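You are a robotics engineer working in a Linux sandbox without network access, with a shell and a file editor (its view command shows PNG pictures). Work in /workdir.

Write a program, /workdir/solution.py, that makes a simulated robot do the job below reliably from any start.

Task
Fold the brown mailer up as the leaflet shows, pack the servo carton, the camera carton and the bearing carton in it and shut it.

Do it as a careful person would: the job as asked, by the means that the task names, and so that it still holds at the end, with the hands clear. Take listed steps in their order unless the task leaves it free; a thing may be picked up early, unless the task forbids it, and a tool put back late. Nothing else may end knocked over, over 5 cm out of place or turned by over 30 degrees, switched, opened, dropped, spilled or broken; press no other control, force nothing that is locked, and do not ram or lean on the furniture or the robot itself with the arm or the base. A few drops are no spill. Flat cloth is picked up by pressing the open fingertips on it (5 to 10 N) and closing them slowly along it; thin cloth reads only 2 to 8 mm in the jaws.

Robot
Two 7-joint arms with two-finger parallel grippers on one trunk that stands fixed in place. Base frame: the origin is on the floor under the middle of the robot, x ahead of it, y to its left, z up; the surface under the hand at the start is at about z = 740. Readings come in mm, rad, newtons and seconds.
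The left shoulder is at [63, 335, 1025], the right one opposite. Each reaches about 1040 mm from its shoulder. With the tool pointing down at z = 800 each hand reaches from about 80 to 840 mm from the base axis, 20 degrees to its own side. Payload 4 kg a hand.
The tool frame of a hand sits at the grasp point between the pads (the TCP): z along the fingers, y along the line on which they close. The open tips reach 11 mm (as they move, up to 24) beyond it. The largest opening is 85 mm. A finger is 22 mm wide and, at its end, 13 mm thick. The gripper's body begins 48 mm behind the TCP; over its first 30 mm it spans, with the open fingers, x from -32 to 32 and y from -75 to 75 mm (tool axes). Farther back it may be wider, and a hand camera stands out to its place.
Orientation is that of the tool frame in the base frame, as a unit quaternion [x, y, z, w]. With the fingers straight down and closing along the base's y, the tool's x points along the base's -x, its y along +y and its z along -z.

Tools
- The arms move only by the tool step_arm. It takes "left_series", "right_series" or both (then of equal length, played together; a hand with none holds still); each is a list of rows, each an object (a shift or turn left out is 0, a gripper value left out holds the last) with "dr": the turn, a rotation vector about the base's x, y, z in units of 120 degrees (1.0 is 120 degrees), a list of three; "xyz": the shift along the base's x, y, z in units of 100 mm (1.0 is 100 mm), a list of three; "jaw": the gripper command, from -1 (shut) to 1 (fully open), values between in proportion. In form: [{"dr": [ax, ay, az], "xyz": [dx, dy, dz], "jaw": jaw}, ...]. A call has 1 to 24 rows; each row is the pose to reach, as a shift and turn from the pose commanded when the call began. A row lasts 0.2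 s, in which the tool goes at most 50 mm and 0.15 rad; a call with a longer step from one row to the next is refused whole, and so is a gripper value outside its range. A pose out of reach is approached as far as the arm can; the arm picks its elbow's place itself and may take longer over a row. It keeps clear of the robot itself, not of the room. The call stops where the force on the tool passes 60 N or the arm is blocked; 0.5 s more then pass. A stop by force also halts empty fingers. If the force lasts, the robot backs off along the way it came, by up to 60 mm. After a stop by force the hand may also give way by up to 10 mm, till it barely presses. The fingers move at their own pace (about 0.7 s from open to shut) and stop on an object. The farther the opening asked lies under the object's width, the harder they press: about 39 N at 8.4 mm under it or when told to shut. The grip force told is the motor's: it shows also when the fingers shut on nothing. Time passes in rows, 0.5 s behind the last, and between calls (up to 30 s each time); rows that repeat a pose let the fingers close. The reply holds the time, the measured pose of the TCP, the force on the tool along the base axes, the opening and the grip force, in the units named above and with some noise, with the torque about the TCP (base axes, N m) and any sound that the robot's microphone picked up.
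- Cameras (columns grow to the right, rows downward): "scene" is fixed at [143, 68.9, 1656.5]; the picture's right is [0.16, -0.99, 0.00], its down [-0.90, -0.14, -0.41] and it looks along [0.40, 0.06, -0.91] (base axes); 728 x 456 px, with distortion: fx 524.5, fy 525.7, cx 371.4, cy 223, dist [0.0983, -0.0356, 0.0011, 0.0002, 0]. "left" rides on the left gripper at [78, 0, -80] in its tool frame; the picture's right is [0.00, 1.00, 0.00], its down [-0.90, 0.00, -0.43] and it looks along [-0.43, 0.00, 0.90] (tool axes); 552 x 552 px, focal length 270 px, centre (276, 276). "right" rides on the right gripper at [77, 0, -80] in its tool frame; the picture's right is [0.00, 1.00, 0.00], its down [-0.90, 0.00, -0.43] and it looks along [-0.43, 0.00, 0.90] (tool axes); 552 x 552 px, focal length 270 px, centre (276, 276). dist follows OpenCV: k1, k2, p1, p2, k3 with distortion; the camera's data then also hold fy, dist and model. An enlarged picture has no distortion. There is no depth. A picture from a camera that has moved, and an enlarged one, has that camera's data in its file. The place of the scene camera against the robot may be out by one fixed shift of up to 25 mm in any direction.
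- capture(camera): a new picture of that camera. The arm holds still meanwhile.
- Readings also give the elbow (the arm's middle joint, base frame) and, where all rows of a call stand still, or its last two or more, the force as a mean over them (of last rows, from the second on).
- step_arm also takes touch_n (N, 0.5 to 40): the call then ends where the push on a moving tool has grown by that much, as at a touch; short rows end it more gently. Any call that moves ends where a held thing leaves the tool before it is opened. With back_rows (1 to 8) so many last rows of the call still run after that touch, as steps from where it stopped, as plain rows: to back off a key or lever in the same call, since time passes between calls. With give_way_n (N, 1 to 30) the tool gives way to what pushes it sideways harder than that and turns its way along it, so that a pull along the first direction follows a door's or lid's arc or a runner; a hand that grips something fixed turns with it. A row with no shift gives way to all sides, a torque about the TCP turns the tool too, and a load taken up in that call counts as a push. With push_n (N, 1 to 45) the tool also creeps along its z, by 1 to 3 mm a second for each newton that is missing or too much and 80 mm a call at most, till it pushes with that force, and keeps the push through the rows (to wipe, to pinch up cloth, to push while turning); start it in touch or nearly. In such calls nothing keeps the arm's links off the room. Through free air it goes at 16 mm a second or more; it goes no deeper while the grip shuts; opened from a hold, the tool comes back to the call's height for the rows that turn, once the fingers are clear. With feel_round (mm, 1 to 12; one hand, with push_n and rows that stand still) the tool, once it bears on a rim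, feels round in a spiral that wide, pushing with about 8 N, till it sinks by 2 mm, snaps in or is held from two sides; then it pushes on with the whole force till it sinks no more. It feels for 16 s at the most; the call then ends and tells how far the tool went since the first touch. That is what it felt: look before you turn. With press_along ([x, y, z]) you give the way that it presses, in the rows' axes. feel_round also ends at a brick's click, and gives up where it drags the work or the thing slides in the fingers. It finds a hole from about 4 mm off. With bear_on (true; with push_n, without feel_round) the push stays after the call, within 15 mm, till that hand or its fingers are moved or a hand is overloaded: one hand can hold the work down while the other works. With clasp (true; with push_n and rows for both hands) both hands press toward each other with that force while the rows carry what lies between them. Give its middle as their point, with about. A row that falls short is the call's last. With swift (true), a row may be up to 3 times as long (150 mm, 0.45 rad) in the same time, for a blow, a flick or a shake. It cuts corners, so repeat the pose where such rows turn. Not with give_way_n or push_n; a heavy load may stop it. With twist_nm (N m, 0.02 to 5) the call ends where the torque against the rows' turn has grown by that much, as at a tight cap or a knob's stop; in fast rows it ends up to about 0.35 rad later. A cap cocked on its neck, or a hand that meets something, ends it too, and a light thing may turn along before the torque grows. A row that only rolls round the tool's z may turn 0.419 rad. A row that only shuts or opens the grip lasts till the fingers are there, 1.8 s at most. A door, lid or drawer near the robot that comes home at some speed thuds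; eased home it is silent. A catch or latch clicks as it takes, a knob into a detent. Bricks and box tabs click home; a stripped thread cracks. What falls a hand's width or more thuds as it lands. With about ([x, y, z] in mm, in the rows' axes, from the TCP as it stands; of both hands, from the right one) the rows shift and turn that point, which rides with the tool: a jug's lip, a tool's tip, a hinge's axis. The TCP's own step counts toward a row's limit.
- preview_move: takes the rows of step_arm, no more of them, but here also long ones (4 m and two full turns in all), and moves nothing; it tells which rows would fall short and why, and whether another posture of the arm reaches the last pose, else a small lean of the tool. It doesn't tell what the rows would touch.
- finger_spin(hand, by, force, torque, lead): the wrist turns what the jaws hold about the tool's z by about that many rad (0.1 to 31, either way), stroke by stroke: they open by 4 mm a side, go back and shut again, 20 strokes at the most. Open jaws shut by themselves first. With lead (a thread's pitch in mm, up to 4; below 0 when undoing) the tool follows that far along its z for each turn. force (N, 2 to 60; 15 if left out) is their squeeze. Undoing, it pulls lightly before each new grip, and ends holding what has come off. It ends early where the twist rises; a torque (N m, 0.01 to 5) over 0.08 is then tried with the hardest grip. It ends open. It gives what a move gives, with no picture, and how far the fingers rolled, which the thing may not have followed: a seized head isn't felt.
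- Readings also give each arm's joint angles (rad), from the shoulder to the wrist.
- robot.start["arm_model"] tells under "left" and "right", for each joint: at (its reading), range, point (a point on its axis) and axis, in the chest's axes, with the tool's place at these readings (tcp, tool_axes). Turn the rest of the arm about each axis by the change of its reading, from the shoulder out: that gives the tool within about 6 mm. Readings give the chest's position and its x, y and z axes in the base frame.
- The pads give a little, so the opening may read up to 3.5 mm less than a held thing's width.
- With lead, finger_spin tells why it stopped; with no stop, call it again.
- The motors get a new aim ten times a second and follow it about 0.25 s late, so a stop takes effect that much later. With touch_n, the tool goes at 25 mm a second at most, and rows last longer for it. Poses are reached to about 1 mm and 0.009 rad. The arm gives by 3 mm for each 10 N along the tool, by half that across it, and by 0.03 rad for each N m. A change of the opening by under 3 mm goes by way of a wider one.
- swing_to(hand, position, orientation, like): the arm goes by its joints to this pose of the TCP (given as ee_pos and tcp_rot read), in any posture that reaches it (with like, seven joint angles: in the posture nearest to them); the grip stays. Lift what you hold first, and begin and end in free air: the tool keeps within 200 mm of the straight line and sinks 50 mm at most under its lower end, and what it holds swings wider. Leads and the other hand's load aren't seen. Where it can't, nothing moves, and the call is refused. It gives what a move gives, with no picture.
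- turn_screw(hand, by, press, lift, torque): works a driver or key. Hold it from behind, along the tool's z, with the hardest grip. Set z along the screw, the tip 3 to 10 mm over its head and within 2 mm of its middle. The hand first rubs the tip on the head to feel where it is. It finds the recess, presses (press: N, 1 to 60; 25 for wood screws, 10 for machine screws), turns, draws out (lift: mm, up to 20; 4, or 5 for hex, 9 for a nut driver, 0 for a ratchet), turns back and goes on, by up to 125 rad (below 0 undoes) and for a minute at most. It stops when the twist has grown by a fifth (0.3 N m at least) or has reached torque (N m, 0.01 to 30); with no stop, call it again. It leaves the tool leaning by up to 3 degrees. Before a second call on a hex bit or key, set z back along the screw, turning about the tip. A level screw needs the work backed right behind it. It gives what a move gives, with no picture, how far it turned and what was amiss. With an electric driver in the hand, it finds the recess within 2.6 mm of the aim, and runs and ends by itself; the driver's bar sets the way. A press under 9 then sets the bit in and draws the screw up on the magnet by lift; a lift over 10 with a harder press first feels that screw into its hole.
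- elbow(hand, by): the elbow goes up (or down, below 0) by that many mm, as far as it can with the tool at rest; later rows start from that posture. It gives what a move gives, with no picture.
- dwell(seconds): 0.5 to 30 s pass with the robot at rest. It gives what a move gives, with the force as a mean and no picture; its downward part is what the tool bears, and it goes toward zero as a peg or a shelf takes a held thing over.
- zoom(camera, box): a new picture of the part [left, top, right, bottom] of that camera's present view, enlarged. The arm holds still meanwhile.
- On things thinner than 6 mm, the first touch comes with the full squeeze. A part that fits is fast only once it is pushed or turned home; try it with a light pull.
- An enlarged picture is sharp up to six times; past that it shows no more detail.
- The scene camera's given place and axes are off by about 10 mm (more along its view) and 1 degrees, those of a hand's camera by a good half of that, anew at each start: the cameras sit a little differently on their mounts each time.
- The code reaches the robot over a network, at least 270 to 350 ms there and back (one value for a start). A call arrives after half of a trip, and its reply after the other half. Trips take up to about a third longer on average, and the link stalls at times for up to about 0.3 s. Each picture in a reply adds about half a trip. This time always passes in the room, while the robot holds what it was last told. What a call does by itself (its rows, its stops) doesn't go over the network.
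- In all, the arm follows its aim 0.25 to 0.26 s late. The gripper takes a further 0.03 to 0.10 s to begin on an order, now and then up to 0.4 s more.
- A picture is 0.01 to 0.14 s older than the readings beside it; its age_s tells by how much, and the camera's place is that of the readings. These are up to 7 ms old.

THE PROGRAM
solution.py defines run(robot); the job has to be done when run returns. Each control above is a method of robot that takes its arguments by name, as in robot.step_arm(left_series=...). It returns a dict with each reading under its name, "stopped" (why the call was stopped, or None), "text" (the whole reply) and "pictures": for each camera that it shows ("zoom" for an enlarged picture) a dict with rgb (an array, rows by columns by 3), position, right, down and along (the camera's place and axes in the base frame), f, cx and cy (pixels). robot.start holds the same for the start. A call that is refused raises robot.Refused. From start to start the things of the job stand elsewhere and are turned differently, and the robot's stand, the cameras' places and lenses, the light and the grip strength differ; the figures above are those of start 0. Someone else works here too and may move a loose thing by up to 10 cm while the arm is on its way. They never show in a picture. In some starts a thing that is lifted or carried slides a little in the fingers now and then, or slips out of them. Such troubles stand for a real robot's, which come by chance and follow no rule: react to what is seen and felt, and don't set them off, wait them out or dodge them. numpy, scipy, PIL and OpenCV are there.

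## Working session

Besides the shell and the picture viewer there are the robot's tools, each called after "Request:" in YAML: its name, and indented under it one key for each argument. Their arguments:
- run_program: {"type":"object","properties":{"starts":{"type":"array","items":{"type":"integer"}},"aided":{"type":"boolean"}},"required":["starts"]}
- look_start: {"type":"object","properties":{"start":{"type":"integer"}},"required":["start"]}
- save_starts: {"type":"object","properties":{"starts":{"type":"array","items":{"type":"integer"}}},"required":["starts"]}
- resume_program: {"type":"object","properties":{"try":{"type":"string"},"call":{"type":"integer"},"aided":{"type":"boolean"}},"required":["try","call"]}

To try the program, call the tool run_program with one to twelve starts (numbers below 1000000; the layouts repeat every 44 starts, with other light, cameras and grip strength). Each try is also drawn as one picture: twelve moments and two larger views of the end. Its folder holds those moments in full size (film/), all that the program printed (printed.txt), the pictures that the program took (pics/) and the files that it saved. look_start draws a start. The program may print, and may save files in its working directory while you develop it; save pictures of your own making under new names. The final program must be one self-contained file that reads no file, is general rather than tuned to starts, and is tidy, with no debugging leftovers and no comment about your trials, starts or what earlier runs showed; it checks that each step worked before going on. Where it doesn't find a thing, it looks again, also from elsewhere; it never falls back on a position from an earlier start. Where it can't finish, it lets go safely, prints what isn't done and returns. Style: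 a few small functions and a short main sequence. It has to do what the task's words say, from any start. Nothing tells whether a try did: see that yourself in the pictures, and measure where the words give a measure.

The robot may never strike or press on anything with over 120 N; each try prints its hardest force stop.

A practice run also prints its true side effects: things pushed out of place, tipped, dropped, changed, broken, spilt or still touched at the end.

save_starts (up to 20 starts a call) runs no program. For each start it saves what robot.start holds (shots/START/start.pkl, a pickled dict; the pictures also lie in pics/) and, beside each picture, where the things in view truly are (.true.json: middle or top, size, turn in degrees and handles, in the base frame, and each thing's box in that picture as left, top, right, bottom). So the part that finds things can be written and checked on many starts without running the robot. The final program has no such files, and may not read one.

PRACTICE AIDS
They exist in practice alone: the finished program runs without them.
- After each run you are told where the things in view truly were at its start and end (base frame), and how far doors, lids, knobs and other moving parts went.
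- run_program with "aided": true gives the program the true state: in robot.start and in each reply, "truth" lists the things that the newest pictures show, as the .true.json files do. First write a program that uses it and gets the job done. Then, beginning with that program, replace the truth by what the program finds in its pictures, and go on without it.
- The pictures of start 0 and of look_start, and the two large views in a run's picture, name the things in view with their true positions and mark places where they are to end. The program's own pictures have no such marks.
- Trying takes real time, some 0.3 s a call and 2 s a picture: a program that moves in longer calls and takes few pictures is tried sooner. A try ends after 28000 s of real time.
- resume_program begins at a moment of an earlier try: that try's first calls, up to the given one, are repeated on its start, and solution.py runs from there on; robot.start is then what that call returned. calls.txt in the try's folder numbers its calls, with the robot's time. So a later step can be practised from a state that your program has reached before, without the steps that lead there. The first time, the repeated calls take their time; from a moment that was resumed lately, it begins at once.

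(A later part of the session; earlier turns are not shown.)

View /workdir/dev/s.png

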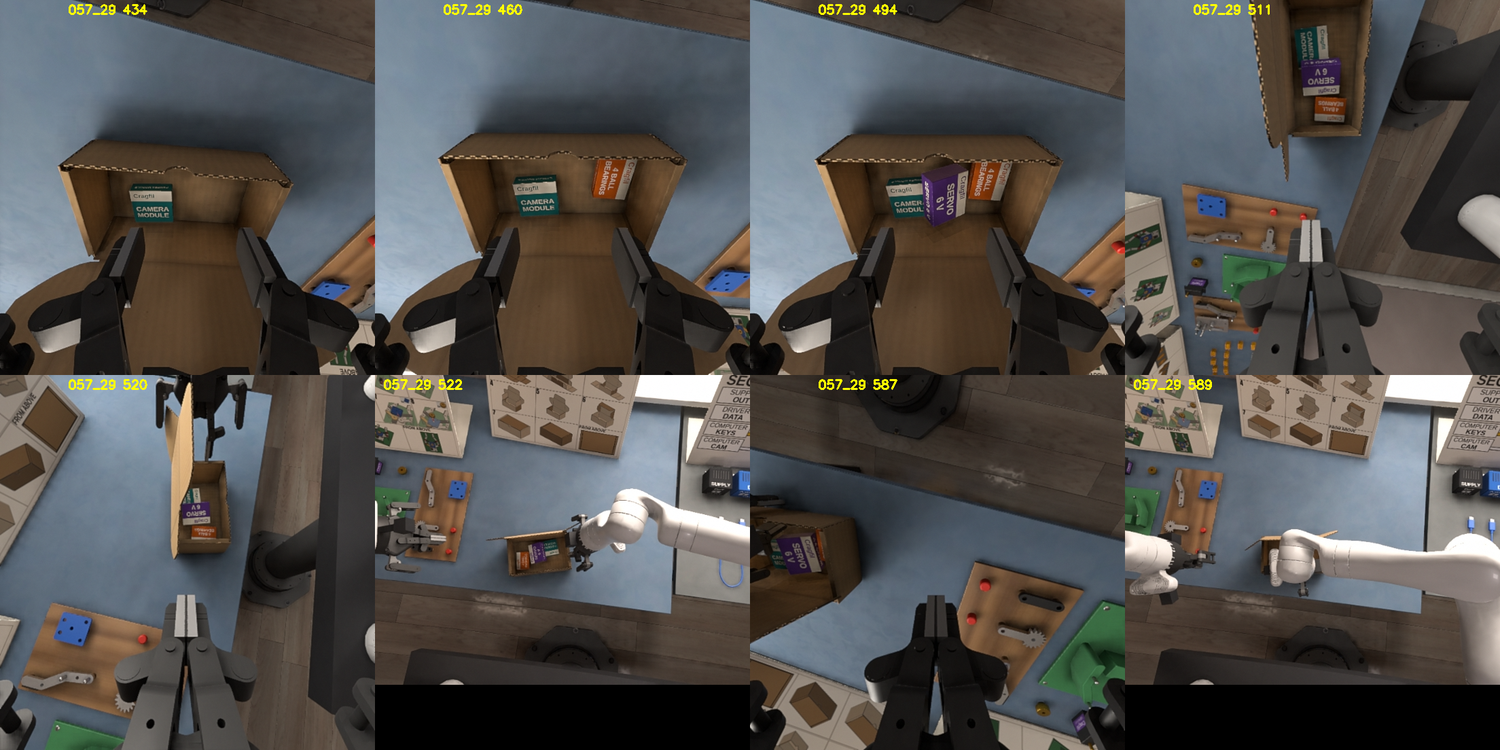

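View /workdir/dev/leaf.png

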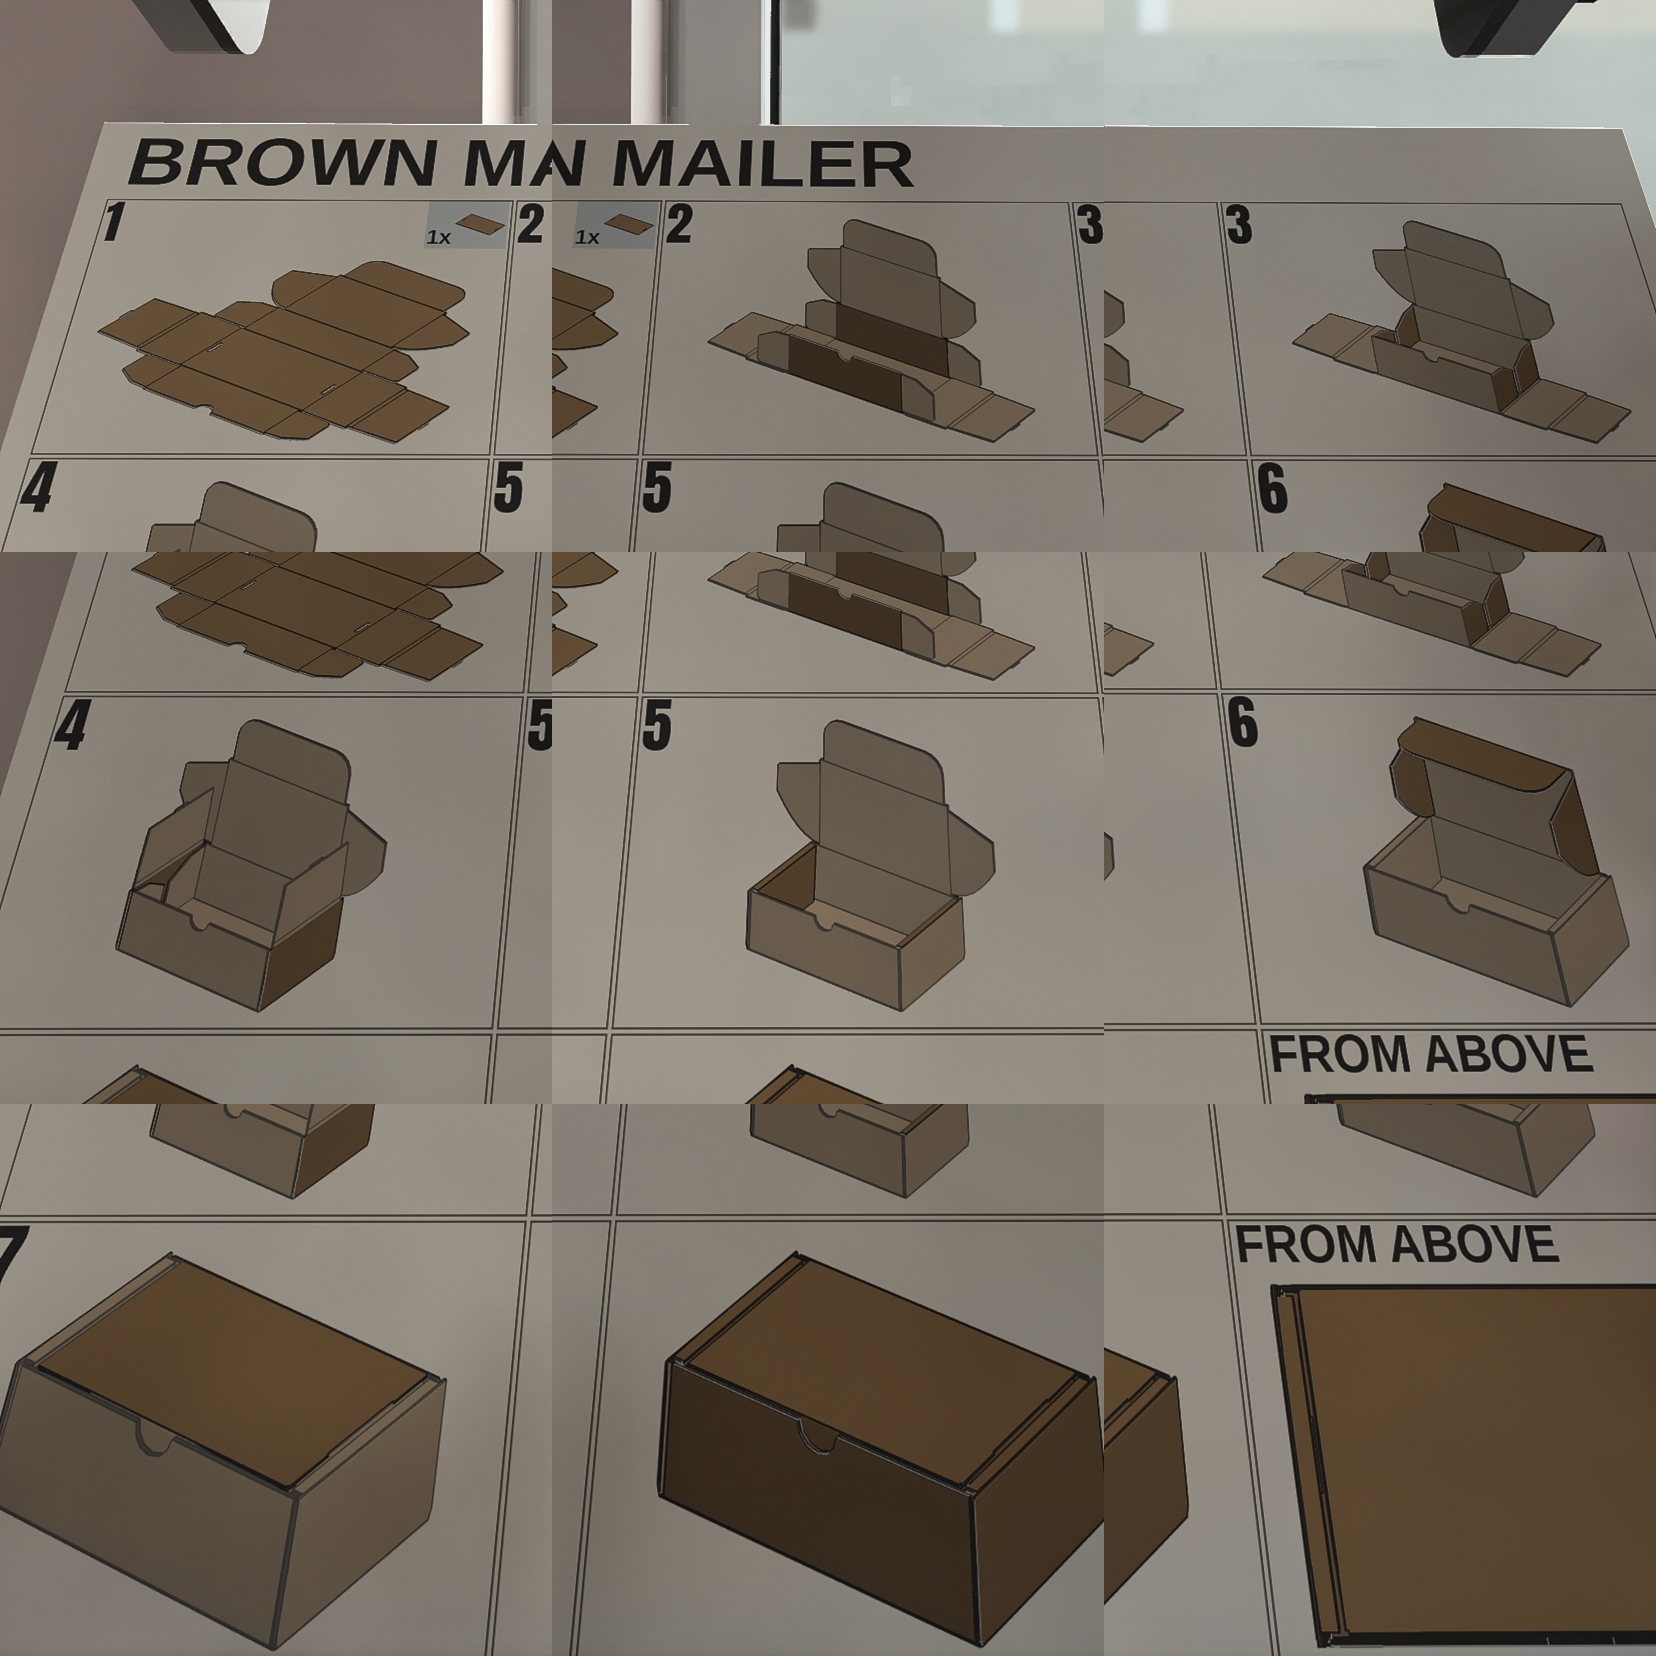

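```bash
cd /workdir; awk -F'#' '{split($2,a," "); if (a[1]>=418 && a[1]<=600) print}' runs/057_start29/joints.txt | sed -E 's/\[ *-?[0-9]+( +-?[0-9]+){6} *\] e-?[0-9]+//g' | cut -c1-130
```

```text
#418 | step_ | [-20 218 140] F[0 0 0]  | [  70 -396    5] F[0 0 0] 
#419 | step_ | [-20 218 140] F[-1  0  0]  | [  67 -395   79] F[ 0 -1 -1] 
#420 | step_ | [-20 218 140] F[0 0 0]  | [  68 -395   85] F[-1  1  0] 
#421 | step_ | [-20 218 140] F[0 0 0]  | [ -20 -222   85] F[0 0 0] 
#422 | step_ | [-20 218 140] F[0 0 0]  | [-20 -11  82] F[ 0  0 -1] 
#424 | step_ | [-18 217 140] F[1 0 0]  | [ 18 -10  47] F[-1 -1  0] 
#425 | step_ | [-18 217 140] F[0 0 0]  | [19 -8 19] F[ 0  0 -1] 
#426 | step_ | [-18 217 140] F[ 0  0 -1]  | [ 18 -10   9] F[0 0 0] 
#427 | step_ | [-18 217 140] F[0 0 0]  | [ 17 -10   9] F[0 0 1] 
#428 | step_ | [-18 217 140] F[ 0 -1 -1]  | [ 18 -11  34] F[-1  1  0] 
#429 | step_ | [-19 217 140] F[0 0 0]  | [18 30 29] F[0 0 0] 
#430 | step_ | [-19 217 140] F[1 0 0]  | [19 -7 11] F[0 0 0] 
#431 | step_ | [-19 217 140] F[1 0 0]  | [17 -7 30] F[-1  0  0] 
#432 | step_ | [-19 217 140] F[ 0 -1 -1]  | [-14   1  98] F[ 0  1 -1] 
#433 | step_ | [-19 217 140] F[0 0 0]  | [-15   0 100] F[0 0 0] 
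#435 | step_ | [-19 217 140] F[0 0 0]  | [ -18 -220   90] F[0 0 0] 
#436 | swing | [-19 217 140] F[0 0 0]  | [ -18 -219   90] F[0 0 0] 
#437 | step_ | [-19 217 140] F[0 1 1]  | [ 173 -368   91] F[ 0 -1  0] 
#439 | step_ | [-19 217 140] F[0 0 0]  | [ 173 -368   35] F[-1  0  1] 
#441 | step_ | [-19 217 140] F[0 0 0]  | [ 172 -369   30] F[ 0 -1  0] 
#442 | step_ | [-19 217 140] F[0 0 1]  | [ 170 -367    6] F[0 0 1] 
#443 | step_ | [-19 217 140] F[0 0 0]  | [ 171 -367    5] F[0 0 0] 
#444 | step_ | [-19 217 140] F[1 0 0]  | [ 168 -370   83] F[ 0  1 -2] 
#445 | swing | [-19 217 140] F[ 1 -1  0]  | [ 168 -370   83] F[0 0 0] 
#446 | step_ | [-19 217 140] F[0 0 0]  | [ -18 -220   87] F[1 0 0] 
#447 | step_ | [-19 217 140] F[0 0 0]  | [-20  18  82] F[ 0  0 -1] 
#449 | step_ | [-50 225 140] F[-1  0 -1]  | [-21  17  83] F[-2  0 -1] 
#450 | step_ | [-50 225 140] F[ 0  0 -1]  | [-9 14 45] F[0 0 0] 
#451 | step_ | [-50 225 140] F[0 0 0]  | [-9 16 19] F[0 0 0] 
#452 | step_ | [-50 225 140] F[-1  0  0]  | [-10  20  16] F[-2  0  9] 
#453 | step_ | [-50 225 140] F[0 0 0]  | [-10  19  17] F[-1  0 11] 
#454 | step_ | [-50 225 140] F[-1  1  0]  | [-11  16  27] F[0 0 0] 
#455 | step_ | [-50 225 140] F[0 0 0]  | [-19 -19  31] F[1 0 0] 
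#456 | step_ | [-50 225 140] F[ 0 -1  0]  | [-19  22   9] F[0 0 0] 
#457 | step_ | [-50 225 140] F[ 1  0 -1]  | [-19  15  29] F[1 0 0] 
#458 | step_ | [-50 225 140] F[ 0  1 -1]  | [-14  -3 100] F[ 0 -1  0] 
#459 | step_ | [-50 225 140] F[ 0  0 -1]  | [-15   1  99] F[ 0 -1 -1] 
#461 | step_ | [-50 225 140] F[-1  0  0]  | [ -25 -217   85] F[0 0 0] 
#462 | step_ | [-50 225 246] F[1 0 1]  | [ -25 -217   85] F[ 0  0 -1] 
#463 | step_ | [-76 348 279] F[0 0 0]  | [ -25 -217   85] F[0 0 0] 
#464 | step_ | [-76 348 279] F[0 1 0]  | [ -23 -217  100] F[0 0 0] 
#465 | step_ | [-76 348 279] F[0 0 0]  | [-51 -36 101] F[1 1 0] 
#466 | swing | [-76 348 279] F[ 0 -1  0]  | [-53 -35 100] F[ 0 -1  0] 
#468 | step_ | [-75 349 279] F[0 0 0]  | [-54 -35  43] F[0 1 0] 
#469 | step_ | [-75 349 279] F[0 0 0]  | [-54 -34  42] F[1 0 1] 
#470 | step_ | [-75 349 279] F[0 0 0]  | [-54 -34  49] F[0 1 0] 
#471 | step_ | [-75 349 279] F[ 0 -1  0]  | [-71 -25  43] F[ 0 -1  1] 
#472 | step_ | [-75 349 279] F[0 0 0]  | [-71 -26  41] F[0 0 0] 
#473 | step_ | [-75 349 279] F[0 0 0]  | [-70 -26 110] F[1 0 0] 
#475 | step_ | [-21 220 142] F[0 1 0]  | [-53 -36 109] F[0 0 1] 
#476 | step_ | [-21 220 142] F[0 0 1]  | [  34 -324   97] F[0 1 1] 
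#478 | step_ | [-21 220 142] F[0 0 0]  | [  33 -323   41] F[1 0 0] 
#480 | step_ | [-21 220 142] F[0 1 1]  | [  32 -323   35] F[0 0 1] 
#481 | step_ | [-21 220 142] F[-1  0  0]  | [  31 -323   11] F[0 0 0] 
#482 | step_ | [-21 220 142] F[0 0 0]  | [  32 -322   11] F[0 0 0] 
#483 | step_ | [-21 220 142] F[0 0 0]  | [  31 -324   85] F[ 0  0 -1] 
#484 | step_ | [-21 220 142] F[1 0 0]  | [ -20 -215   88] F[ 0  1 -2] 
#485 | step_ | [-21 220 142] F[1 0 0]  | [-21   4  84] F[ 0  0 -1] 
#487 | step_ | [-21 220 142] F[0 0 0]  | [ 4  5 44] F[ 0  0 -1] 
#488 | step_ | [-21 220 142] F[0 0 0]  | [ 3  4 29] F[ 1 -1  0] 
#489 | step_ | [-21 220 142] F[1 0 0]  | [ 4  5 27] F[-2 -3 12] 
#490 | step_ | [-21 220 142] F[0 0 0]  | [ 4  5 20] F[0 0 0] 
#491 | step_ | [-21 220 142] F[0 0 0]  | [ 5  6 35] F[1 1 0] 
#492 | step_ | [-21 220 142] F[0 1 0]  | [-14  -1 103] F[ 0  0 -1] 
#493 | step_ | [-21 220 142] F[ 0  1 -1]  | [-16   1 100] F[0 1 0] 
#495 | step_ | [-21 220 142] F[-1  0  0]  | [ -21 -219   82] F[0 0 0] 
#496 | step_ | [-21 220 142] F[0 0 0]  | [ -21 -219  141] F[1 0 0] 
#497 | step_ | [-21 220 142] F[0 0 0]  | [ -20 -220  140] F[0 0 1] 
#498 | swing | [-21 220 142] F[1 0 1]  | [ -20 -221  140] F[0 0 1] 
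#499 | step_ | [-21 220 142] F[-1 -1  0]  | [ -26 -219  141] F[ 0 -1 -1] 
#500 | step_ | [-21 220 142] F[0 0 0]  | [ -24 -107  101] F[-1 -1  0] 
#502 | step_ | [-22 220 142] F[1 0 0]  | [-24 -95  69] F[ 0 -1  0] 
#503 | step_ | [-22 220 142] F[0 0 1]  | [  3 -92  69] F[ 1  0 -1] 
#505 | step_ | [-20 221 142] F[-1  0  1]  | [  3 -93  69] F[ 0 -1  0] 
#506 | step_ | [-20 221 142] F[0 0 1]  | [  4 -93  60] F[-1  0  0] 
#507 | step_ | [-21 221 142] F[0 0 0]  | [  5 -92  60] F[-3 -3 16] 
#508 | step_ | [-21 221 244] F[0 0 0]  | [  5 -92  60] F[-3 -4 20] 
#509 | step_ | [ 21 120 245] F[ 0  0 -1]  | [  5 -92  60] F[-2 -3 19] 
#510 | swing | [ 20 120 246] F[0 0 0]  | [  5 -92  60] F[-2 -4 20] 
#512 | step_ | [ 20 120 246] F[-1  0  0]  | [ -3 -92  60] F[-2 -3 19] 
#513 | step_ | [109   9 245] F[0 0 0]  | [ -2 -92  60] F[-1 -3 18] 
#514 | step_ | [107  10 200] F[0 0 0]  | [ -2 -92  60] F[-1 -3 20] 
#515 | step_ | [ 42   9 163] F[2 0 2]  | [ -3 -92  60] F[-1 -2 20] 
#516 | step_ | [ 42   9 150] F[1 0 2]  | [ -3 -92  60] F[-1 -2 20] 
#517 | step_ | [ 55   9 243] F[0 0 0]  | [ -2 -92  60] F[-2 -2 18] 
#518 | step_ | [ 18 199 234] F[-1  0  0]  | [ -2 -92  60] F[-2 -1 19] 
#519 | swing | [ 21 200 240] F[0 0 0]  | [ -2 -92  60] F[-1 -1 19] 
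#523 | step_ | [ 21 200 240] F[0 0 0]  | [ -4 -92  60] F[-1 -1 19] 
#524 | step_ | [ 23 199 240] F[0 0 0]  | [ -4 -92  60] F[-1 -1 20] 
#525 | step_ | [-21 341 280] F[ 0 -1  0]  | [ -4 -91  60] F[-2 -2 21] 
#526 | step_ | [-20 341 280] F[ 1 -1 -1]  | [ -6 -92  88] F[0 0 0] 
#527 | step_ | [-20 341 280] F[0 0 0]  | [ -6 -92  88] F[0 0 0] 
#528 | step_ | [-20 341 280] F[0 0 0]  | [  -6 -109  135] F[ 0 -1  0] 
#529 | step_ | [-20 341 280] F[ 0  1 -1]  | [  -6 -111  238] F[0 0 1] 
#530 | swing | [-20 340 280] F[-1  0  0]  | [  -7 -109  238] F[0 0 1] 
#531 | step_ | [-20 340 280] F[0 0 1]  | [-160 -213  282] F[0 0 1] 
#532 | step_ | [-21 220 139] F[ 0 -1  0]  | [-160 -213  282] F[ 0  0 -1] 
#533 | step_ | [-21 220 139] F[0 0 0]  | [ -19 -217  137] F[0 1 0] 
#534 | swing | [-21 220 139] F[0 0 0]  | [ -20 -217  138] F[-1  0 -1] 
#535 | step_ | [-21 220 139] F[1 1 1]  | [ -24 -220  140] F[ 0 -1  0] 
#536 | step_ | [-21 220 139] F[ 0  0 -1]  | [ -25 -103  102] F[-1  1  1] 
#538 | step_ | [ -9 220 139] F[0 0 0]  | [ -25 -104  100] F[1 1 0] 
#539 | step_ | [ -9 220 139] F[0 0 0]  | [-25 -93  68] F[0 0 0] 
#540 | step_ | [ -9 220 139] F[1 0 0]  | [  3 -93  69] F[ 0 -1  0] 
#542 | step_ | [ -6 221 139] F[ 0 -1  1]  | [  3 -92  69] F[0 0 0] 
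#543 | step_ | [ -6 221 139] F[0 0 0]  | [  5 -94  68] F[ 0 -1  0] 
#544 | step_ | [ -6 221 139] F[ 0 -1  0]  | [  5 -94  60] F[ 0  0 -1] 
#545 | step_ | [ -6 221 139] F[0 0 0]  | [  6 -92  60] F[-2 -3 16] 
#546 | step_ | [ -4 220 247] F[0 0 0]  | [  6 -92  60] F[-2 -4 20] 
#547 | step_ | [ 18 118 246] F[1 0 0]  | [  6 -92  60] F[-2 -2 19] 
#548 | swing | [ 20 120 246] F[-1  0  0]  | [  6 -92  60] F[-2 -4 20] 
#550 | step_ | [ 19 121 246] F[0 0 0]  | [ -3 -91  60] F[-2 -3 20] 
#551 | step_ | [110  11 250] F[ 0 -1  0]  | [ -3 -91  59] F[-2 -2 20] 
#552 | step_ | [106  10 197] F[ 0  0 -1]  | [ -3 -91  59] F[-2 -2 20] 
#553 | step_ | [ 42   9 157] F[0 0 2]  | [ -3 -91  59] F[-1 -2 20] 
#554 | step_ | [ 40  10 144] F[2 0 1]  | [ -3 -91  59] F[-2 -2 20] 
#555 | step_ | [ 54   7 237] F[0 0 1]  | [ -3 -91  59] F[-2 -2 19] 
#556 | step_ | [ 18 204 241] F[ 0 -1  0]  | [ -2 -91  60] F[-2 -3 20] 
#557 | swing | [ 20 200 240] F[-1  0  0]  | [ -2 -91  60] F[-2 -2 19] 
#561 | step_ | [ 12 339 279] F[1 0 0]  | [ -4 -92  59] F[-1 -1 19] 
#562 | step_ | [ 12 339 279] F[0 0 0]  | [ -5 -94  86] F[0 0 1] 
#563 | swing | [ 12 339 279] F[0 0 0]  | [ -6 -95  86] F[0 0 1] 
#564 | step_ | [ 12 339 279] F[0 0 0]  | [-53 -35 100] F[ 0 -1  0] 
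#566 | step_ | [ 30 339 279] F[0 0 0]  | [-52 -35 100] F[0 0 0] 
#567 | step_ | [ 30 339 279] F[0 0 0]  | [-54 -34  43] F[-1  1  0] 
#568 | step_ | [ 30 339 279] F[0 0 0]  | [-53 -34  44] F[0 0 0] 
#569 | step_ | [ 30 339 279] F[0 0 0]  | [-54 -34  51] F[ 0  1 -2] 
#570 | step_ | [ 30 339 279] F[ 0  0 -1]  | [-75 -19  44] F[0 0 2] 
#571 | step_ | [ 30 339 279] F[0 0 0]  | [-76 -21  38] F[0 0 0] 
#572 | step_ | [ 30 339 279] F[0 0 0]  | [-76 -20 110] F[ 1 -1  0] 
#574 | step_ | [-25 338 279] F[0 0 0]  | [-53 -34  74] F[0 0 0] 
#575 | step_ | [ 20 200 140] F[0 0 0]  | [-53 -34  59] F[1 0 1] 
#576 | step_ | [ 20 200 140] F[0 0 0]  | [-53 -34  22] F[1 0 0] 
#578 | step_ | [107 169 104] F[1 0 0]  | [-53 -34   8] F[ 0 -1  0] 
#579 | step_ | [106 170 104] F[0 0 0]  | [-47 -34  -1] F[ 2 -2 12] 
#580 | step_ | [104 123 104] F[0 0 0]  | [-47 -34  -1] F[ 2 -4 20] 
#581 | step_ | [ 44  87 107] F[0 7 2]  | [-48 -33  -1] F[ 2 -4 20] 
#582 | step_ | [ 55  51 108] F[-2 11  5]  | [-46 -35   0] F[ 4 -5 20] 
#583 | dwell | [ 55  51 108] F[-2 10  5]  | [-46 -35   0] F[ 4 -5 21] 
#584 | step_ | [ 52 163 107] F[-1  0  0]  | [-49 -33  -1] F[ 2 -4 20] 
#585 | step_ | [ 53 160 141] F[-1  0 -1]  | [-49 -33  -1] F[ 2 -3 20] 
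#586 | step_ | [-20 224 139] F[ 0 -1 -1]  | [-49 -33  -1] F[ 1 -3 17] 
#590 | step_ | [-37 231 139] F[0 0 0]  | [-50 -27  26] F[0 0 0] 
#591 | step_ | [-37 231 139] F[0 1 0]  | [-52 -29 144] F[0 1 0] 
#592 | step_ | [-37 231 139] F[0 0 0]  | [ -19 -220  137] F[-1  0  0] 
#593 | step_ | [-21 219 140] F[0 1 0]  | [ -19 -220  137] F[-1  1  1] 
#594 | swing | [-20 220 140] F[0 0 0]  | [ -19 -220  137] F[ 0  0 -1] 
#595 | step_ | [-24 220 140] F[1 0 0]  | [ -18 -220  137] F[0 0 0] 
#596 | step_ | [-31 104 101] F[0 0 1]  | [ -18 -220  138] F[0 0 0] 
```

```bash
cd /workdir; ls runs; grep -l "shut" runs/*/solution.py | head -20; ls runs/04*/ | head -40
```

```text
004_start0
005_start0
006_start21
007_start21
008_start21
009_start21
010_start21
011_start21
012_start21
013_start21
014_start21
015_start21
016_start21
017_start21
018_start21
019_start21
020_start21
021_start21
022_start21
023_start21
024_start21
025_start21
026_start21
027_start21
028_start21
029_start21
030_start21
031_start21
032_start21
033_start21
034_start21
035_start21
036_start21
037_start21
038_start21
039_start21
040_start21
041_start21
042_start21
043_start21
044_start21
045_start21
046_start21
047_start21
048_start21
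049_start21
050_start21
051_start0
051_start11
051_start23
051_start37
051_start4
051_start6
052_start23
052_start4
053_start0
053_start21
054_start0
054_start11
054_start23
054_start29
054_start4
054_start43
055_start0
056_start21
057_start0
057_start14
057_start23
057_start29
057_start4
057_start43
runs/018_start21/solution.py
runs/041_start21/solution.py
runs/042_start21/solution.py
runs/043_start21/solution.py
runs/044_start21/solution.py
runs/045_start21/solution.py
runs/046_start21/solution.py
runs/047_start21/solution.py
runs/048_start21/solution.py
runs/049_start21/solution.py
runs/050_start21/solution.py
runs/051_start0/solution.py
runs/051_start11/solution.py
runs/051_start23/solution.py
runs/051_start37/solution.py
runs/051_start4/solution.py
runs/051_start6/solution.py
runs/052_start23/solution.py
runs/052_start4/solution.py
runs/053_start0/solution.py
runs/040_start21/:
calls.txt
film.png
printed.txt
solution.py

runs/041_start21/:
calls.txt
film.png
log.txt
printed.txt
solution.py

runs/042_start21/:
calls.txt
film.png
log.txt
printed.txt
solution.py

runs/043_start21/:
calls.txt
film.png
log.txt
printed.txt
solution.py

runs/044_start21/:
calls.txt
film.png
log.txt
printed.txt
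solution.py

runs/045_start21/:
calls.txt
film.png
log.txt
printed.txt
solution.py
```

```bash
cd /workdir; for r in 046 047 048 049 050; do echo == $r; cat runs/${r}_start21/log.txt | cut -c1-200 | tail -45; done | head -150
```

```text
== 046
#1 FOLDED | LFE 89 LIW 96 LOW 90 LWT 83 RFE 89 RLW 8 ROW 90 RWT 90 | box 466 146 741 13 t0
#7 ridge | BW 84 FW 87 L 2 LLW 1 RLW 6 TF 0 | box 467 146 741 13 t0 [  2.9 -91.   60.8] F [-3.8 -3.1 16.1]
#10 push 45 | BW 84 FW 87 L 15 LLW 1 RLW -10 TF 31 | box 467 147 741 13 t0 [ 43.8   8.9 189.6] F [0.2 0.3 1.7]
#11 push 90 | BW 84 FW 87 L 17 LLW 1 RLW -12 TF 73 | box 467 147 741 13 t0 [ 46.1   8.5 163.4] F [-0.1  0.7  3.6]
#12 push 135 | BW 84 FW 87 L 7 LLW 1 RLW -2 TF 135 | box 467 147 741 13 t0 [ 47.4   9.3 135.7] F [-0.8  0.5  3.2]
#13 push 175 | BW 84 FW 87 L 4 LLW 0 RLW -2 TF 172 | box 468 147 741 13 t0 [ 58.2   9.2 124.8] F [-1.1  0.   2.7]
#15 shut 7.2 | BW 84 FW 86 L 6 LLW 0 RLW -2 TF 172 | box 470 148 741 13 t0 [ 57.    8.9 124.7] F [-2.6 -0.6  1.4]
#16 rest | BW 84 FW 86 L 5 LLW 0 RLW -2 TF 104 | box 470 148 741 13 t0 [ 53.4   8.6 232. ] F [-0.3 -0.1 -0.3]
#20 push 45 | LLW 52 RLW -4 | box 470 149 741 13 t0 [ 40.7 110.9 105.6] F [-0.1  2.1  0.7]
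#21 push 90 | LLW 89 RLW -2 | box 470 149 741 13 t0 [ 42.4  84.3 105. ] F [-0.4  0.2  0. ]
#22 push 135 | L 5 LLW 130 RLW -2 TF 104 | box 470 149 742 13 t0 [ 42.5  56.9 105.1] F [ 1.2  1.1 -0.2]
#23 push 168 | L 6 LLW 166 RLW -3 TF 104 | box 470 149 743 13 t1 [ 51.1  46.5 105.3] F [0.2 1.8 0. ]
#24 rest | BW 85 L 3 LLW 87 RLW -2 | box 470 149 741 13 t0 [ 50.9 152.  105.7] F [ 1.1 -0.3 -0.3]
#35 ridge | BW 85 FW 86 L 3 LLW 87 RLW -2 TF 104 | box 470 149 741 13 t0 [-14.6  91.8  60.4] F [-3.   0.1 17.4]
#39 push 45 | LLW 87 RLW 33 | box 469 148 743 12 t1 [  45.2 -109.   105.5] F [ 1.2 -1.3 -0.4]
#40 push 90 | LLW 87 RLW 84 | box 469 148 744 12 t2 [ 46.9 -82.9 104.7] F [ 0.7 -0.5 -0.1]
#41 push 135 | L 2 LLW 87 RLW 145 | box 469 148 743 12 t1 [ 45.5 -55.7 104.5] F [-0.2 -1.  -0.8]
#42 push 168 | L 0 LLW 87 RLW 169 TF 104 | box 470 148 742 12 t1 [ 52.9 -44.5 104.5] F [-0.2 -0.6  0. ]
#43 rest | FW 86 L 3 LLW 87 RLW 92 | box 470 148 742 12 t0 [  55.3 -151.1  104.5] F [1.  0.1 0. ]
#43 READY | FW 86 L 3 LBE 90 LFE 90 LIW 96 LLW 87 LOW 90 LWT 83 RBE 89 RLW 92 RWT 88 | box 470 148 742 12 t0
#45 over | BW 88 FW 86 L 3 LLW 87 RLW 92 TF 117 | box 470 148 741 12 t0 [ 54.4 -15.1 170.6] F [-0.6 -0.5  0.5]
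#46 phi 70 | FW 86 L 6 LLW 87 RLW 92 TF 104 | box 470 148 742 12 t0 [  6. -15. 147.] F [0.6 0.4 0. ]
#47 phi 45 | FW 86 L 2 LLW 87 RLW 92 TF 125 | box 470 148 741 12 t0 [-14.4 -15.1 110.2] F [ 0.   0.4 -0.1]
#48 phi 34 | FW 86 L 3 LLW 87 RLW 92 TF 134 | box 470 148 741 12 t0 [-16.5 -15.   92.8] F [-0.4 -0.6  1.5]
#49 phi 24 | FW 86 L 2 LLW 87 RLW 92 TF 148 | box 471 148 741 12 t0 [-15.  -14.7  76.9] F [-0.4 -1.1  0.9]
#52 down | FW 86 LLW 87 RLW 92 | box 471 148 742 12 t0 [-38.7 -15.   63.4] F [ 0.2 -2.5  1.7]
#53 press | FW 86 LLW 87 RLW 92 | box 471 148 742 12 t0 [-38.1 -14.4  60.8] F [ 0.1 -2.6  3.1]
#54 rel | BW 83 FW 86 L -1 LLW 87 RLW 92 TF 65 | box 471 148 742 12 t0 [-38.6 -14.6 128.8] F [-1.2  0.5 -0.2]
#60 end | LFE 89 LIW 96 LLW 87 LOW 90 LWT 83 RFE 89 RIW 91 RLW 92 ROW 90 RWT 88 | box 471 148 741 12 t0
== 047
#1 READY | FW 86 L 3 LBE 91 LFE 90 LIW 96 LLW 88 LOW 90 LWT 83 RBE 89 RLW 91 RWT 88 | box 472 148 741 12 t0
#3 over | BW 87 L 3 LLW 88 RLW 90 TF 104 | box 472 148 741 12 t0 [ 42.1 -14.5 135.9] F [ 0.4 -0.1  0. ]
#4 phi 70 | FW 86 L 14 LLW 88 RLW 90 TF 104 | box 472 148 741 12 t0 [ -4.3 -14.8 122. ] F [ 1.4 -0.1  1.4]
#5 phi 52 | FW 86 L 31 LLW 88 RLW 90 TF 104 | box 472 148 741 12 t0 [-17.1 -15.  106.4] F [1.5 0.1 2.7]
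#6 phi 40 | FW 86 L 43 LLW 89 RLW 90 TF 123 | box 471 148 741 12 t0 [ -5.1 -14.7  94.9] F [2.3 2.  1.2]
#7 phi 33 | FW 86 L 48 LLW 89 RLW 90 TF 119 | box 471 147 741 12 t0 [ -8.  -14.2  90.4] F [ 0.4 -0.3  3.2]
#8 phi 24 | FW 86 L 58 LLW 89 RLW 90 TF 118 | box 471 147 741 12 t0 [-12.6 -14.3  83.6] F [-0.3  0.5  5.5]
#9 down | FW 86 L 86 LLW 89 RLW 90 TF 103 | box 471 147 741 12 t0 [-32.3 -14.2  65.2] F [ 0.7 -2.4  5. ]
#10 slide | FW 86 L 89 LLW 89 TF 103 | box 471 147 741 12 t0 [-66.4 -14.1  62.1] F [-0.6  0.1  2.3]
#11 press | FW 86 L 92 LLW 89 TF 103 | box 471 147 741 12 t0 [-66.4 -14.3  58.2] F [0.2 0.  2.1]
#13 rel | FW 86 L 84 LLW 89 RLW 90 TF 103 | box 471 147 741 12 t0 [-66.5 -14.4  69.4] F [ 0.  -0.4  0.7]
#14 rel | FW 86 L 76 LLW 89 RLW 90 TF 103 | box 471 147 741 12 t0 [-66.7 -14.4  81. ] F [0.5 0.8 1.5]
#15 rel | FW 86 L 68 LLW 89 RLW 90 TF 103 | box 471 147 741 12 t0 [-67.4 -14.5  92.6] F [ 0.1 -0.4  0.2]
#22 end | LFE 89 LIW 96 LLW 88 LOW 90 LWT 83 RFE 89 RIW 92 RLW 90 ROW 90 RWT 88 | box 471 147 741 12 t0
== 048
#1 FOLDED | LFE 89 LIW 96 LOW 90 LWT 83 RFE 89 RLW 8 ROW 90 RWT 90 | box 466 146 741 13 t0
#7 ridge | BW 84 FW 87 L 2 LLW 1 RLW 5 TF 0 | box 467 146 741 13 t0 [  3.6 -92.5  60.3] F [-4.  -2.8 15.3]
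#10 push 45 | BW 84 FW 87 L 16 LLW 1 RLW -11 TF 31 | box 468 146 741 14 t0 [ 40.2   9.5 189.8] F [1.  0.1 0.9]
#11 push 90 | BW 84 FW 87 L 18 LLW 1 RLW -14 TF 71 | box 468 146 741 14 t0 [ 41.9   9.2 163.8] F [0.  0.1 3. ]
#12 push 112 | BW 84 FW 87 L 17 LLW 1 RLW -13 TF 102 | box 468 147 741 14 t0 [ 40.6   8.3 149.4] F [-0.3  0.3  5. ]
#13 rest | BW 84 FW 87 L 6 LLW 0 RLW -2 TF 52 | box 468 147 741 14 t0 [ 53.5   8.7 241.2] F [ 0.2 -0.6 -0.8]
#17 push 45 | LLW 51 RLW -3 | box 468 147 741 14 t0 [ 42.2 111.3 105.8] F [-0.3  0.3 -0.3]
#18 push 90 | LLW 89 RLW -2 | box 468 147 741 14 t0 [ 43.8  84.7 105.8] F [ 0.   0.7 -0.1]
#19 push 168 | L 5 LLW 165 RLW -2 TF 51 | box 468 147 742 14 t0 [ 52.4  47.1 105.2] F [-1.   1.8  0.5]
#20 rest | BW 85 FW 86 L 4 LLW 87 RLW -2 | box 468 147 741 14 t0 [ 53.2 161.8 106.1] F [-1.3 -0.1  1. ]
#31 ridge | BW 85 FW 86 L 4 LLW 87 RLW -2 TF 51 | box 468 147 742 14 t0 [-14.2  92.9  60.2] F [-2.5 -0.2 17.1]
#35 push 45 | LLW 87 RLW 35 | box 469 147 743 14 t1 [  40.5 -110.   104.5] F [ 2.2 -0.2  0.1]
#36 push 90 | LLW 87 RLW 84 | box 469 147 743 13 t2 [ 43.7 -83.2 104.1] F [ 0.3 -1.2 -0.9]
#37 push 168 | L 1 LLW 87 RLW 166 TF 51 | box 469 147 742 14 t1 [ 50.7 -45.5 104.2] F [-1.  -0.3 -0.3]
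#38 rest | FW 86 L 4 LLW 87 RLW 87 | box 470 147 741 14 t0 [  49.5 -162.4  103.3] F [-0.6  0.7 -0.5]
#38 READY | FW 86 L 4 LBE 90 LFE 90 LIW 96 LLW 87 LOW 90 LWT 83 RBE 89 RLW 87 RWT 89 | box 470 147 741 14 t0
SHORT right [563.4 154.8 149.5   0.    0.  104.    0. ] [-0.7 -9.5 75.7  0.9 -3.5  0.1  0. ]
#39 behind | BW 88 FW 86 L 4 LLW 87 RLW 87 TF 51 | box 470 147 741 14 t0 [ 89.6 -24.  225.2] F [-0.2 -0.2  0. ]
#40 shoved | FW 86 L 52 LLW 89 RLW 88 TF 51 | box 469 147 741 14 t0 [-23.  -15.8 122.4] F [-0.4  0.1  0. ]
#41 fork | FW 86 L 47 LLW 89 RLW 88 TF 53 | box 469 147 741 14 t0 [-28.5 -15.1 122.8] F [0.2 0.2 1. ]
#42 (42, 80, 36) | FW 86 L 46 LLW 89 RLW 88 TF 85 | box 470 147 741 14 t0 [-21.2 -15.1 107. ] F [-1.3 -1.4  1.3]
#43 (39, 100, 32) | FW 86 L 46 LLW 89 RLW 88 TF 107 | box 470 147 741 14 t0 [-13.1 -15.5  97.7] F [-1.3  0.3  1.4]
#44 (37, 112, 30) | FW 86 L 47 LLW 89 RLW 88 TF 116 | box 470 147 741 14 t0 [ -9.6 -15.1  93.7] F [-2.2 -1.2  0. ]
#45 (30, 113, 30) | FW 86 L 49 LLW 89 RLW 88 TF 118 | box 470 147 741 14 t0 [ -6.4 -14.8  84.1] F [-1.7 -0.4  3.6]
#46 (23, 112, 30) | BW 91 L 42 LLW 88 RLW 88 TF 118 | box 470 147 741 14 t0 [  1.5 -15.1  73.2] F [2.4 1.9 4.3]
#47 down | FW 86 L 69 LLW 89 RLW 89 TF 104 | box 453 136 741 2 t0 [ -9.8 -13.2  67.5] F [ 0.4 -3.4  5.8]
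#49 rel | FW 86 L 60 LLW 88 RLW 88 TF 103 | box 453 136 741 2 t0 [-12.7 -12.3  76.1] F [ 3.2 -0.4  3.3]
#50 rel | FW 86 L 43 LLW 88 RLW 88 TF 91 | box 453 136 741 2 t0 [-14.3 -11.7 103.7] F [-1.5 -0.1  0.3]
#52 press | FW 86 L 66 LLW 88 RLW 88 TF 129 | box 459 138 741 5 t0 [ -6.8 -10.4  86.9] F [ -6.5 -11.9  36.3]
#54 rel | FW 86 L 69 LLW 88 RLW 88 TF 125 | box 462 140 741 7 t0 [-8.7 -9.7 85.6] F [ 3.5 -0.1 19.2]
#55 rel | FW 86 L 60 LLW 88 RLW 88 TF 127 | box 462 140 741 7 t0 [-12.5 -10.2  91.2] F [ 1.9  2.6 13. ]
#58 later | FW 86 L 43 LLW 88 RLW 88 TF 77 | box 461 138 742 4 t1 [-17.7 -11.3 128.3] F [-0.1  0.   0.4]
#64 end | LFE 89 LIW 96 LLW 88 LOW 90 LWT 83 RFE 89 RIW 94 RLW 88 ROW 90 RWT 85 | box 462 138 741 4 t0
== 049
#1 FOLDED | LFE 89 LIW 96 LOW 90 LWT 83 RFE 89 RLW 8 ROW 90 RWT 90 | box 466 146 741 13 t0
#7 ridge | BW 84 FW 87 L 2 LLW 1 RLW 6 TF 0 | box 467 146 741 13 t0 [  3.2 -91.6  60.3] F [-4.  -2.8 16. ]
#10 push 45 | BW 84 FW 87 L 16 LLW 1 RLW -11 TF 32 | box 468 146 741 14 t0 [ 39.9   9.9 189.1] F [ 1.4 -1.5  2.8]
#11 push 90 | BW 84 FW 87 L 18 LLW 1 RLW -13 TF 73 | box 468 147 741 14 t0 [ 40.9   8.  162.9] F [ 0.9 -1.7  3. ]
#12 push 112 | BW 84 FW 87 L 17 LLW 1 RLW -13 TF 103 | box 468 147 741 14 t0 [ 40.6   8.3 148.7] F [1.  0.3 4. ]
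#13 rest | BW 84 FW 87 L 6 LLW 0 RLW -2 TF 53 | box 468 147 741 14 t0 [ 52.6   8.9 241.5] F [ 0.2 -0.4 -0.1]
#17 push 45 | LLW 52 RLW -3 | box 468 147 741 14 t0 [ 41.9 111.7 105.8] F [-0.1  1.   0.2]
#18 push 90 | LLW 88 RLW -2 | box 468 147 741 14 t0 [ 43.2  85.6 105.8] F [-1.   1.   0.9]
#19 push 171 | L 5 LLW 167 RLW -2 TF 52 | box 468 147 743 14 t1 [ 53.   46.6 105.6] F [-0.1  0.7  0.2]
#20 rest | BW 85 FW 86 L 4 LLW 88 RLW -2 | box 468 147 741 14 t0 [ 52.2 164.1 105.8] F [ 0.3 -0.3 -0.1]
#31 ridge | BW 85 FW 86 L 4 LLW 88 RLW -2 TF 52 | box 468 147 742 14 t0 [-13.5  92.2  60.5] F [-2.4 -0.3 17.7]
#35 push 45 | LLW 88 RLW 34 | box 468 147 743 13 t1 [  43.1 -110.9  104. ] F [ 1.8 -1.3 -0.5]
#36 push 90 | LLW 88 RLW 84 | box 467 146 744 12 t2 [ 47.3 -83.1 103.8] F [ 0.7 -1.5 -0.3]
#37 push 171 | L 1 LLW 88 RLW 171 TF 52 | box 468 146 743 13 t1 [ 53.2 -44.4 103.5] F [-0.8 -0.5 -0.5]
#38 rest | FW 86 L 4 LLW 88 RLW 91 | box 468 146 741 13 t0 [  54.  -162.   102.3] F [ 0.1 -0.1  0.3]
#38 READY | FW 86 L 4 LBE 90 LFE 89 LIW 96 LLW 88 LOW 90 LWT 83 RBE 89 RLW 91 RWT 88 | box 468 146 741 13 t0
#39 behind | BW 87 FW 86 L 4 LLW 88 RLW 91 TF 52 | box 468 146 742 12 t0 [ 93.1 -13.1 150.7] F [ 0.3 -0.1 -0.6]
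#40 shoved | FW 86 L 51 LLW 88 RLW 91 TF 52 | box 468 146 741 12 t0 [-22.1 -14.8 124.3] F [1.4 1.3 1.7]
#41 fork | FW 86 L 46 LLW 88 RLW 91 TF 54 | box 467 146 741 12 t0 [-30.4 -15.7 125.5] F [0.1 0.  0.7]
#42 tucked | FW 86 L 43 LLW 88 RLW 91 TF 115 | box 468 146 741 12 t0 [-13.4 -15.  109.2] F [-2.5 -0.8  1.3]
#43 in 33 | FW 86 L 52 LLW 88 RLW 91 TF 117 | box 468 146 741 12 t0 [-19.4 -15.1  96.5] F [ 0.2 -2.7  0.5]
#44 in 23 | FW 86 L 62 LLW 88 RLW 91 TF 117 | box 468 146 741 12 t0 [-23.6 -14.9  82.7] F [-1.1 -0.3  0.6]
#45 open | FW 84 L 64 LLW 88 RLW 91 TF 100 | box 468 146 741 12 t0 [-38.5 -16.2  89.9] F [ 1.6 -1.4  3. ]
#46 down | FW 83 L 91 LLW 89 TF 88 | box 468 146 741 12 t0 [-44.3 -15.7  61.7] F [-0.2  1.1  2. ]
#47 rel | FW 83 L 91 LLW 89 TF 88 | box 468 146 742 12 t0 [-44.1 -15.5  68.9] F [-0.6  0.7 -0.2]
#48 rel | FW 83 L 91 LLW 89 TF 88 | box 468 146 742 12 t0 [-44.2 -15.8  81.6] F [-0.7 -0.7  0.7]
#49 again | FW 83 L 91 LLW 89 TF 88 | box 468 146 741 12 t0 [-44.1 -15.1  61.7] F [-0.3 -0.1  1.2]
#51 rel | FW 83 L 91 LLW 89 TF 88 | box 468 146 742 12 t0 [-43.7 -15.1  71.3] F [ 0.1 -0.3  0.1]
#52 rel | FW 83 L 91 LLW 89 TF 88 | box 468 146 742 12 t0 [-44.5 -15.5  81.3] F [-0.7 -0.5 -0.6]
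#54 later | BW 91 FW 83 L 91 LLW 89 TF 89 | box 469 146 742 12 t0 [-45.1 -15.2 131.4] F [ 0.1 -0.   0. ]
#60 end | LFE 89 LIW 96 LLW 89 LOW 90 LWT 83 RFE 89 RIW 92 RLW 91 ROW 90 RWT 88 | box 469 146 741 12 t0
== 050
#8 up |  | box 465 152 741 15 t0 [ 18.3 -16.6  36.2] F [ 0.4  0.1 -0.1]
camera [  16.7  -19.   750.  -182. ] 0
#10 pushed |  | box 465 152 741 15 t0 [18.6 -9.5  8.9] F [0.1 0.3 0.1]
camera [  18.2  -44.2  750.  -180. ] 0
grip 35.9
#17 down |  | box 465 152 741 15 t0 [-7.7 16.2 11.2] F [ 0.2 -1.1  3.9]
#19 up |  | box 465 152 741 15 t0 [-9.6 15.7 35.6] F [ 0.5 -0.3  0.3]
bearing [ -7.   16.4 750.    0. ] 0
#21 pushed |  | box 465 152 741 15 t0 [-19.4  19.6   9.2] F [ 0.3 -0.9  0. ]
bearing [ -6.4  49.4 750.   -5. ] 0
grip 41.9
#28 down |  | box 465 152 741 15 t0 [ 4.1  4.9 20.2] F [ 0.4  0.  -0.9]
#30 up |  | box 465 152 741 15 t0 [ 3.8  5.1 36.1] F [0.  0.7 0.5]
servo [  4.5   5.  753.    0. ] 0
camera [  18.2  -44.2  750.  -180. ] 0
bearing [ -6.4  49.4 750.   -5. ] 0
servo [  4.5   5.  753.    0. ] 0
#33 PACKED | LBE 89 LFE 89 LIW 96 LOW 90 LWT 83 RLW 8 ROW 90 RWT 90 | box 465 152 741 15 t0
#39 ridge | BW 84 FW 87 L 2 LLW 1 RLW 5 TF 0 | box 465 152 741 15 t0 [  3.9 -91.8  60.8] F [-4.  -2.8 16.1]
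#43 push 45 | BW 84 FW 87 L 16 LLW 0 RLW -12 TF 32 | box 467 153 741 16 t0 [ 38.8   7.5 189.1] F [ 0.9 -0.1  1.5]
#44 push 90 | BW 84 FW 86 L 18 LLW 0 RLW -14 TF 72 | box 467 153 741 16 t0 [ 40.7   7.8 163.1] F [ 0.9 -1.6  2.5]
#45 push 112 | BW 84 FW 86 L 17 LLW 0 RLW -12 TF 101 | box 467 153 741 16 t0 [ 40.5   7.5 149.2] F [ 0.7 -1.1  4.8]
#46 rest | BW 84 FW 86 L 6 LLW 0 RLW -2 TF 52 | box 467 153 741 16 t0 [ 52.9   8.  240.5] F [0.3 1.1 0.3]
#50 push 45 | LLW 50 RLW -3 | box 467 154 741 16 t0 [ 42.1 111.3 105.8] F [-0.1  0.9 -0.2]
#51 push 90 | LLW 89 RLW -2 | box 467 154 741 16 t0 [ 43.1  84.7 105.2] F [-1.   0.6  0.6]
#52 push 171 | L 5 LLW 170 RLW -2 TF 52 | box 467 154 741 16 t0 [ 53.1  45.8 105.4] F [-1.2  0.6 -0.7]
#53 rest | BW 85 FW 86 L 4 LLW 90 RLW -2 | box 467 154 741 16 t0 [ 52.4 162.6 106. ] F [-0.6 -0.7  0.1]
#64 ridge | BW 85 FW 86 L 4 LLW 90 RLW -2 TF 52 | box 467 154 741 16 t0 [-13.4  92.1  60.4] F [-2.6 -0.3 16.8]
#68 push 45 | LLW 90 RLW 31 | box 467 154 741 16 t0 [  43.2 -111.6  105.2] F [ 1.2 -1.2 -0.2]
#69 push 90 | LLW 90 RLW 87 | box 467 154 742 16 t0 [ 44.5 -85.1 105.1] F [ 1.6 -0.6 -0.9]
#70 push 171 | L 1 LLW 90 RLW 168 TF 52 | box 468 154 741 16 t0 [ 53.  -46.7 105.6] F [-0.5 -0.1 -0.3]
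#71 rest | FW 86 L 4 LLW 90 RLW 90 | box 468 154 741 16 t0 [  51.2 -163.   105.7] F [-1.7  0.7  0.1]
#71 READY | FW 86 L 4 LBE 90 LFE 90 LIW 96 LLW 90 LOW 90 LWT 83 RBE 89 RLW 90 RWT 88 | box 468 154 741 16 t0
#72 behind | BW 87 FW 86 L 4 LLW 90 RLW 90 TF 52 | box 468 154 741 16 t0 [ 94.  -15.9 149.4] F [-0.3 -0.3  0. ]
#73 shoved | FW 86 L 52 LLW 90 RLW 90 TF 52 | box 468 153 741 16 t0 [-22.6 -14.3 123.1] F [-0.7 -1.2  2.5]
#74 fork | FW 86 L 47 LLW 90 RLW 90 TF 54 | box 468 153 741 16 t0 [-31.2 -14.2 123.7] F [0.1 0.1 0.7]
#75 tucked | FW 86 L 44 LLW 90 RLW 90 TF 116 | box 468 153 741 16 t0 [-12.1 -14.6 108.2] F [-1.8 -1.   2.1]
#76 in 33 | FW 86 L 53 LLW 90 RLW 90 TF 118 | box 468 154 741 16 t0 [-18.6 -15.4  94.8] F [-0.3  0.8  0.8]
```

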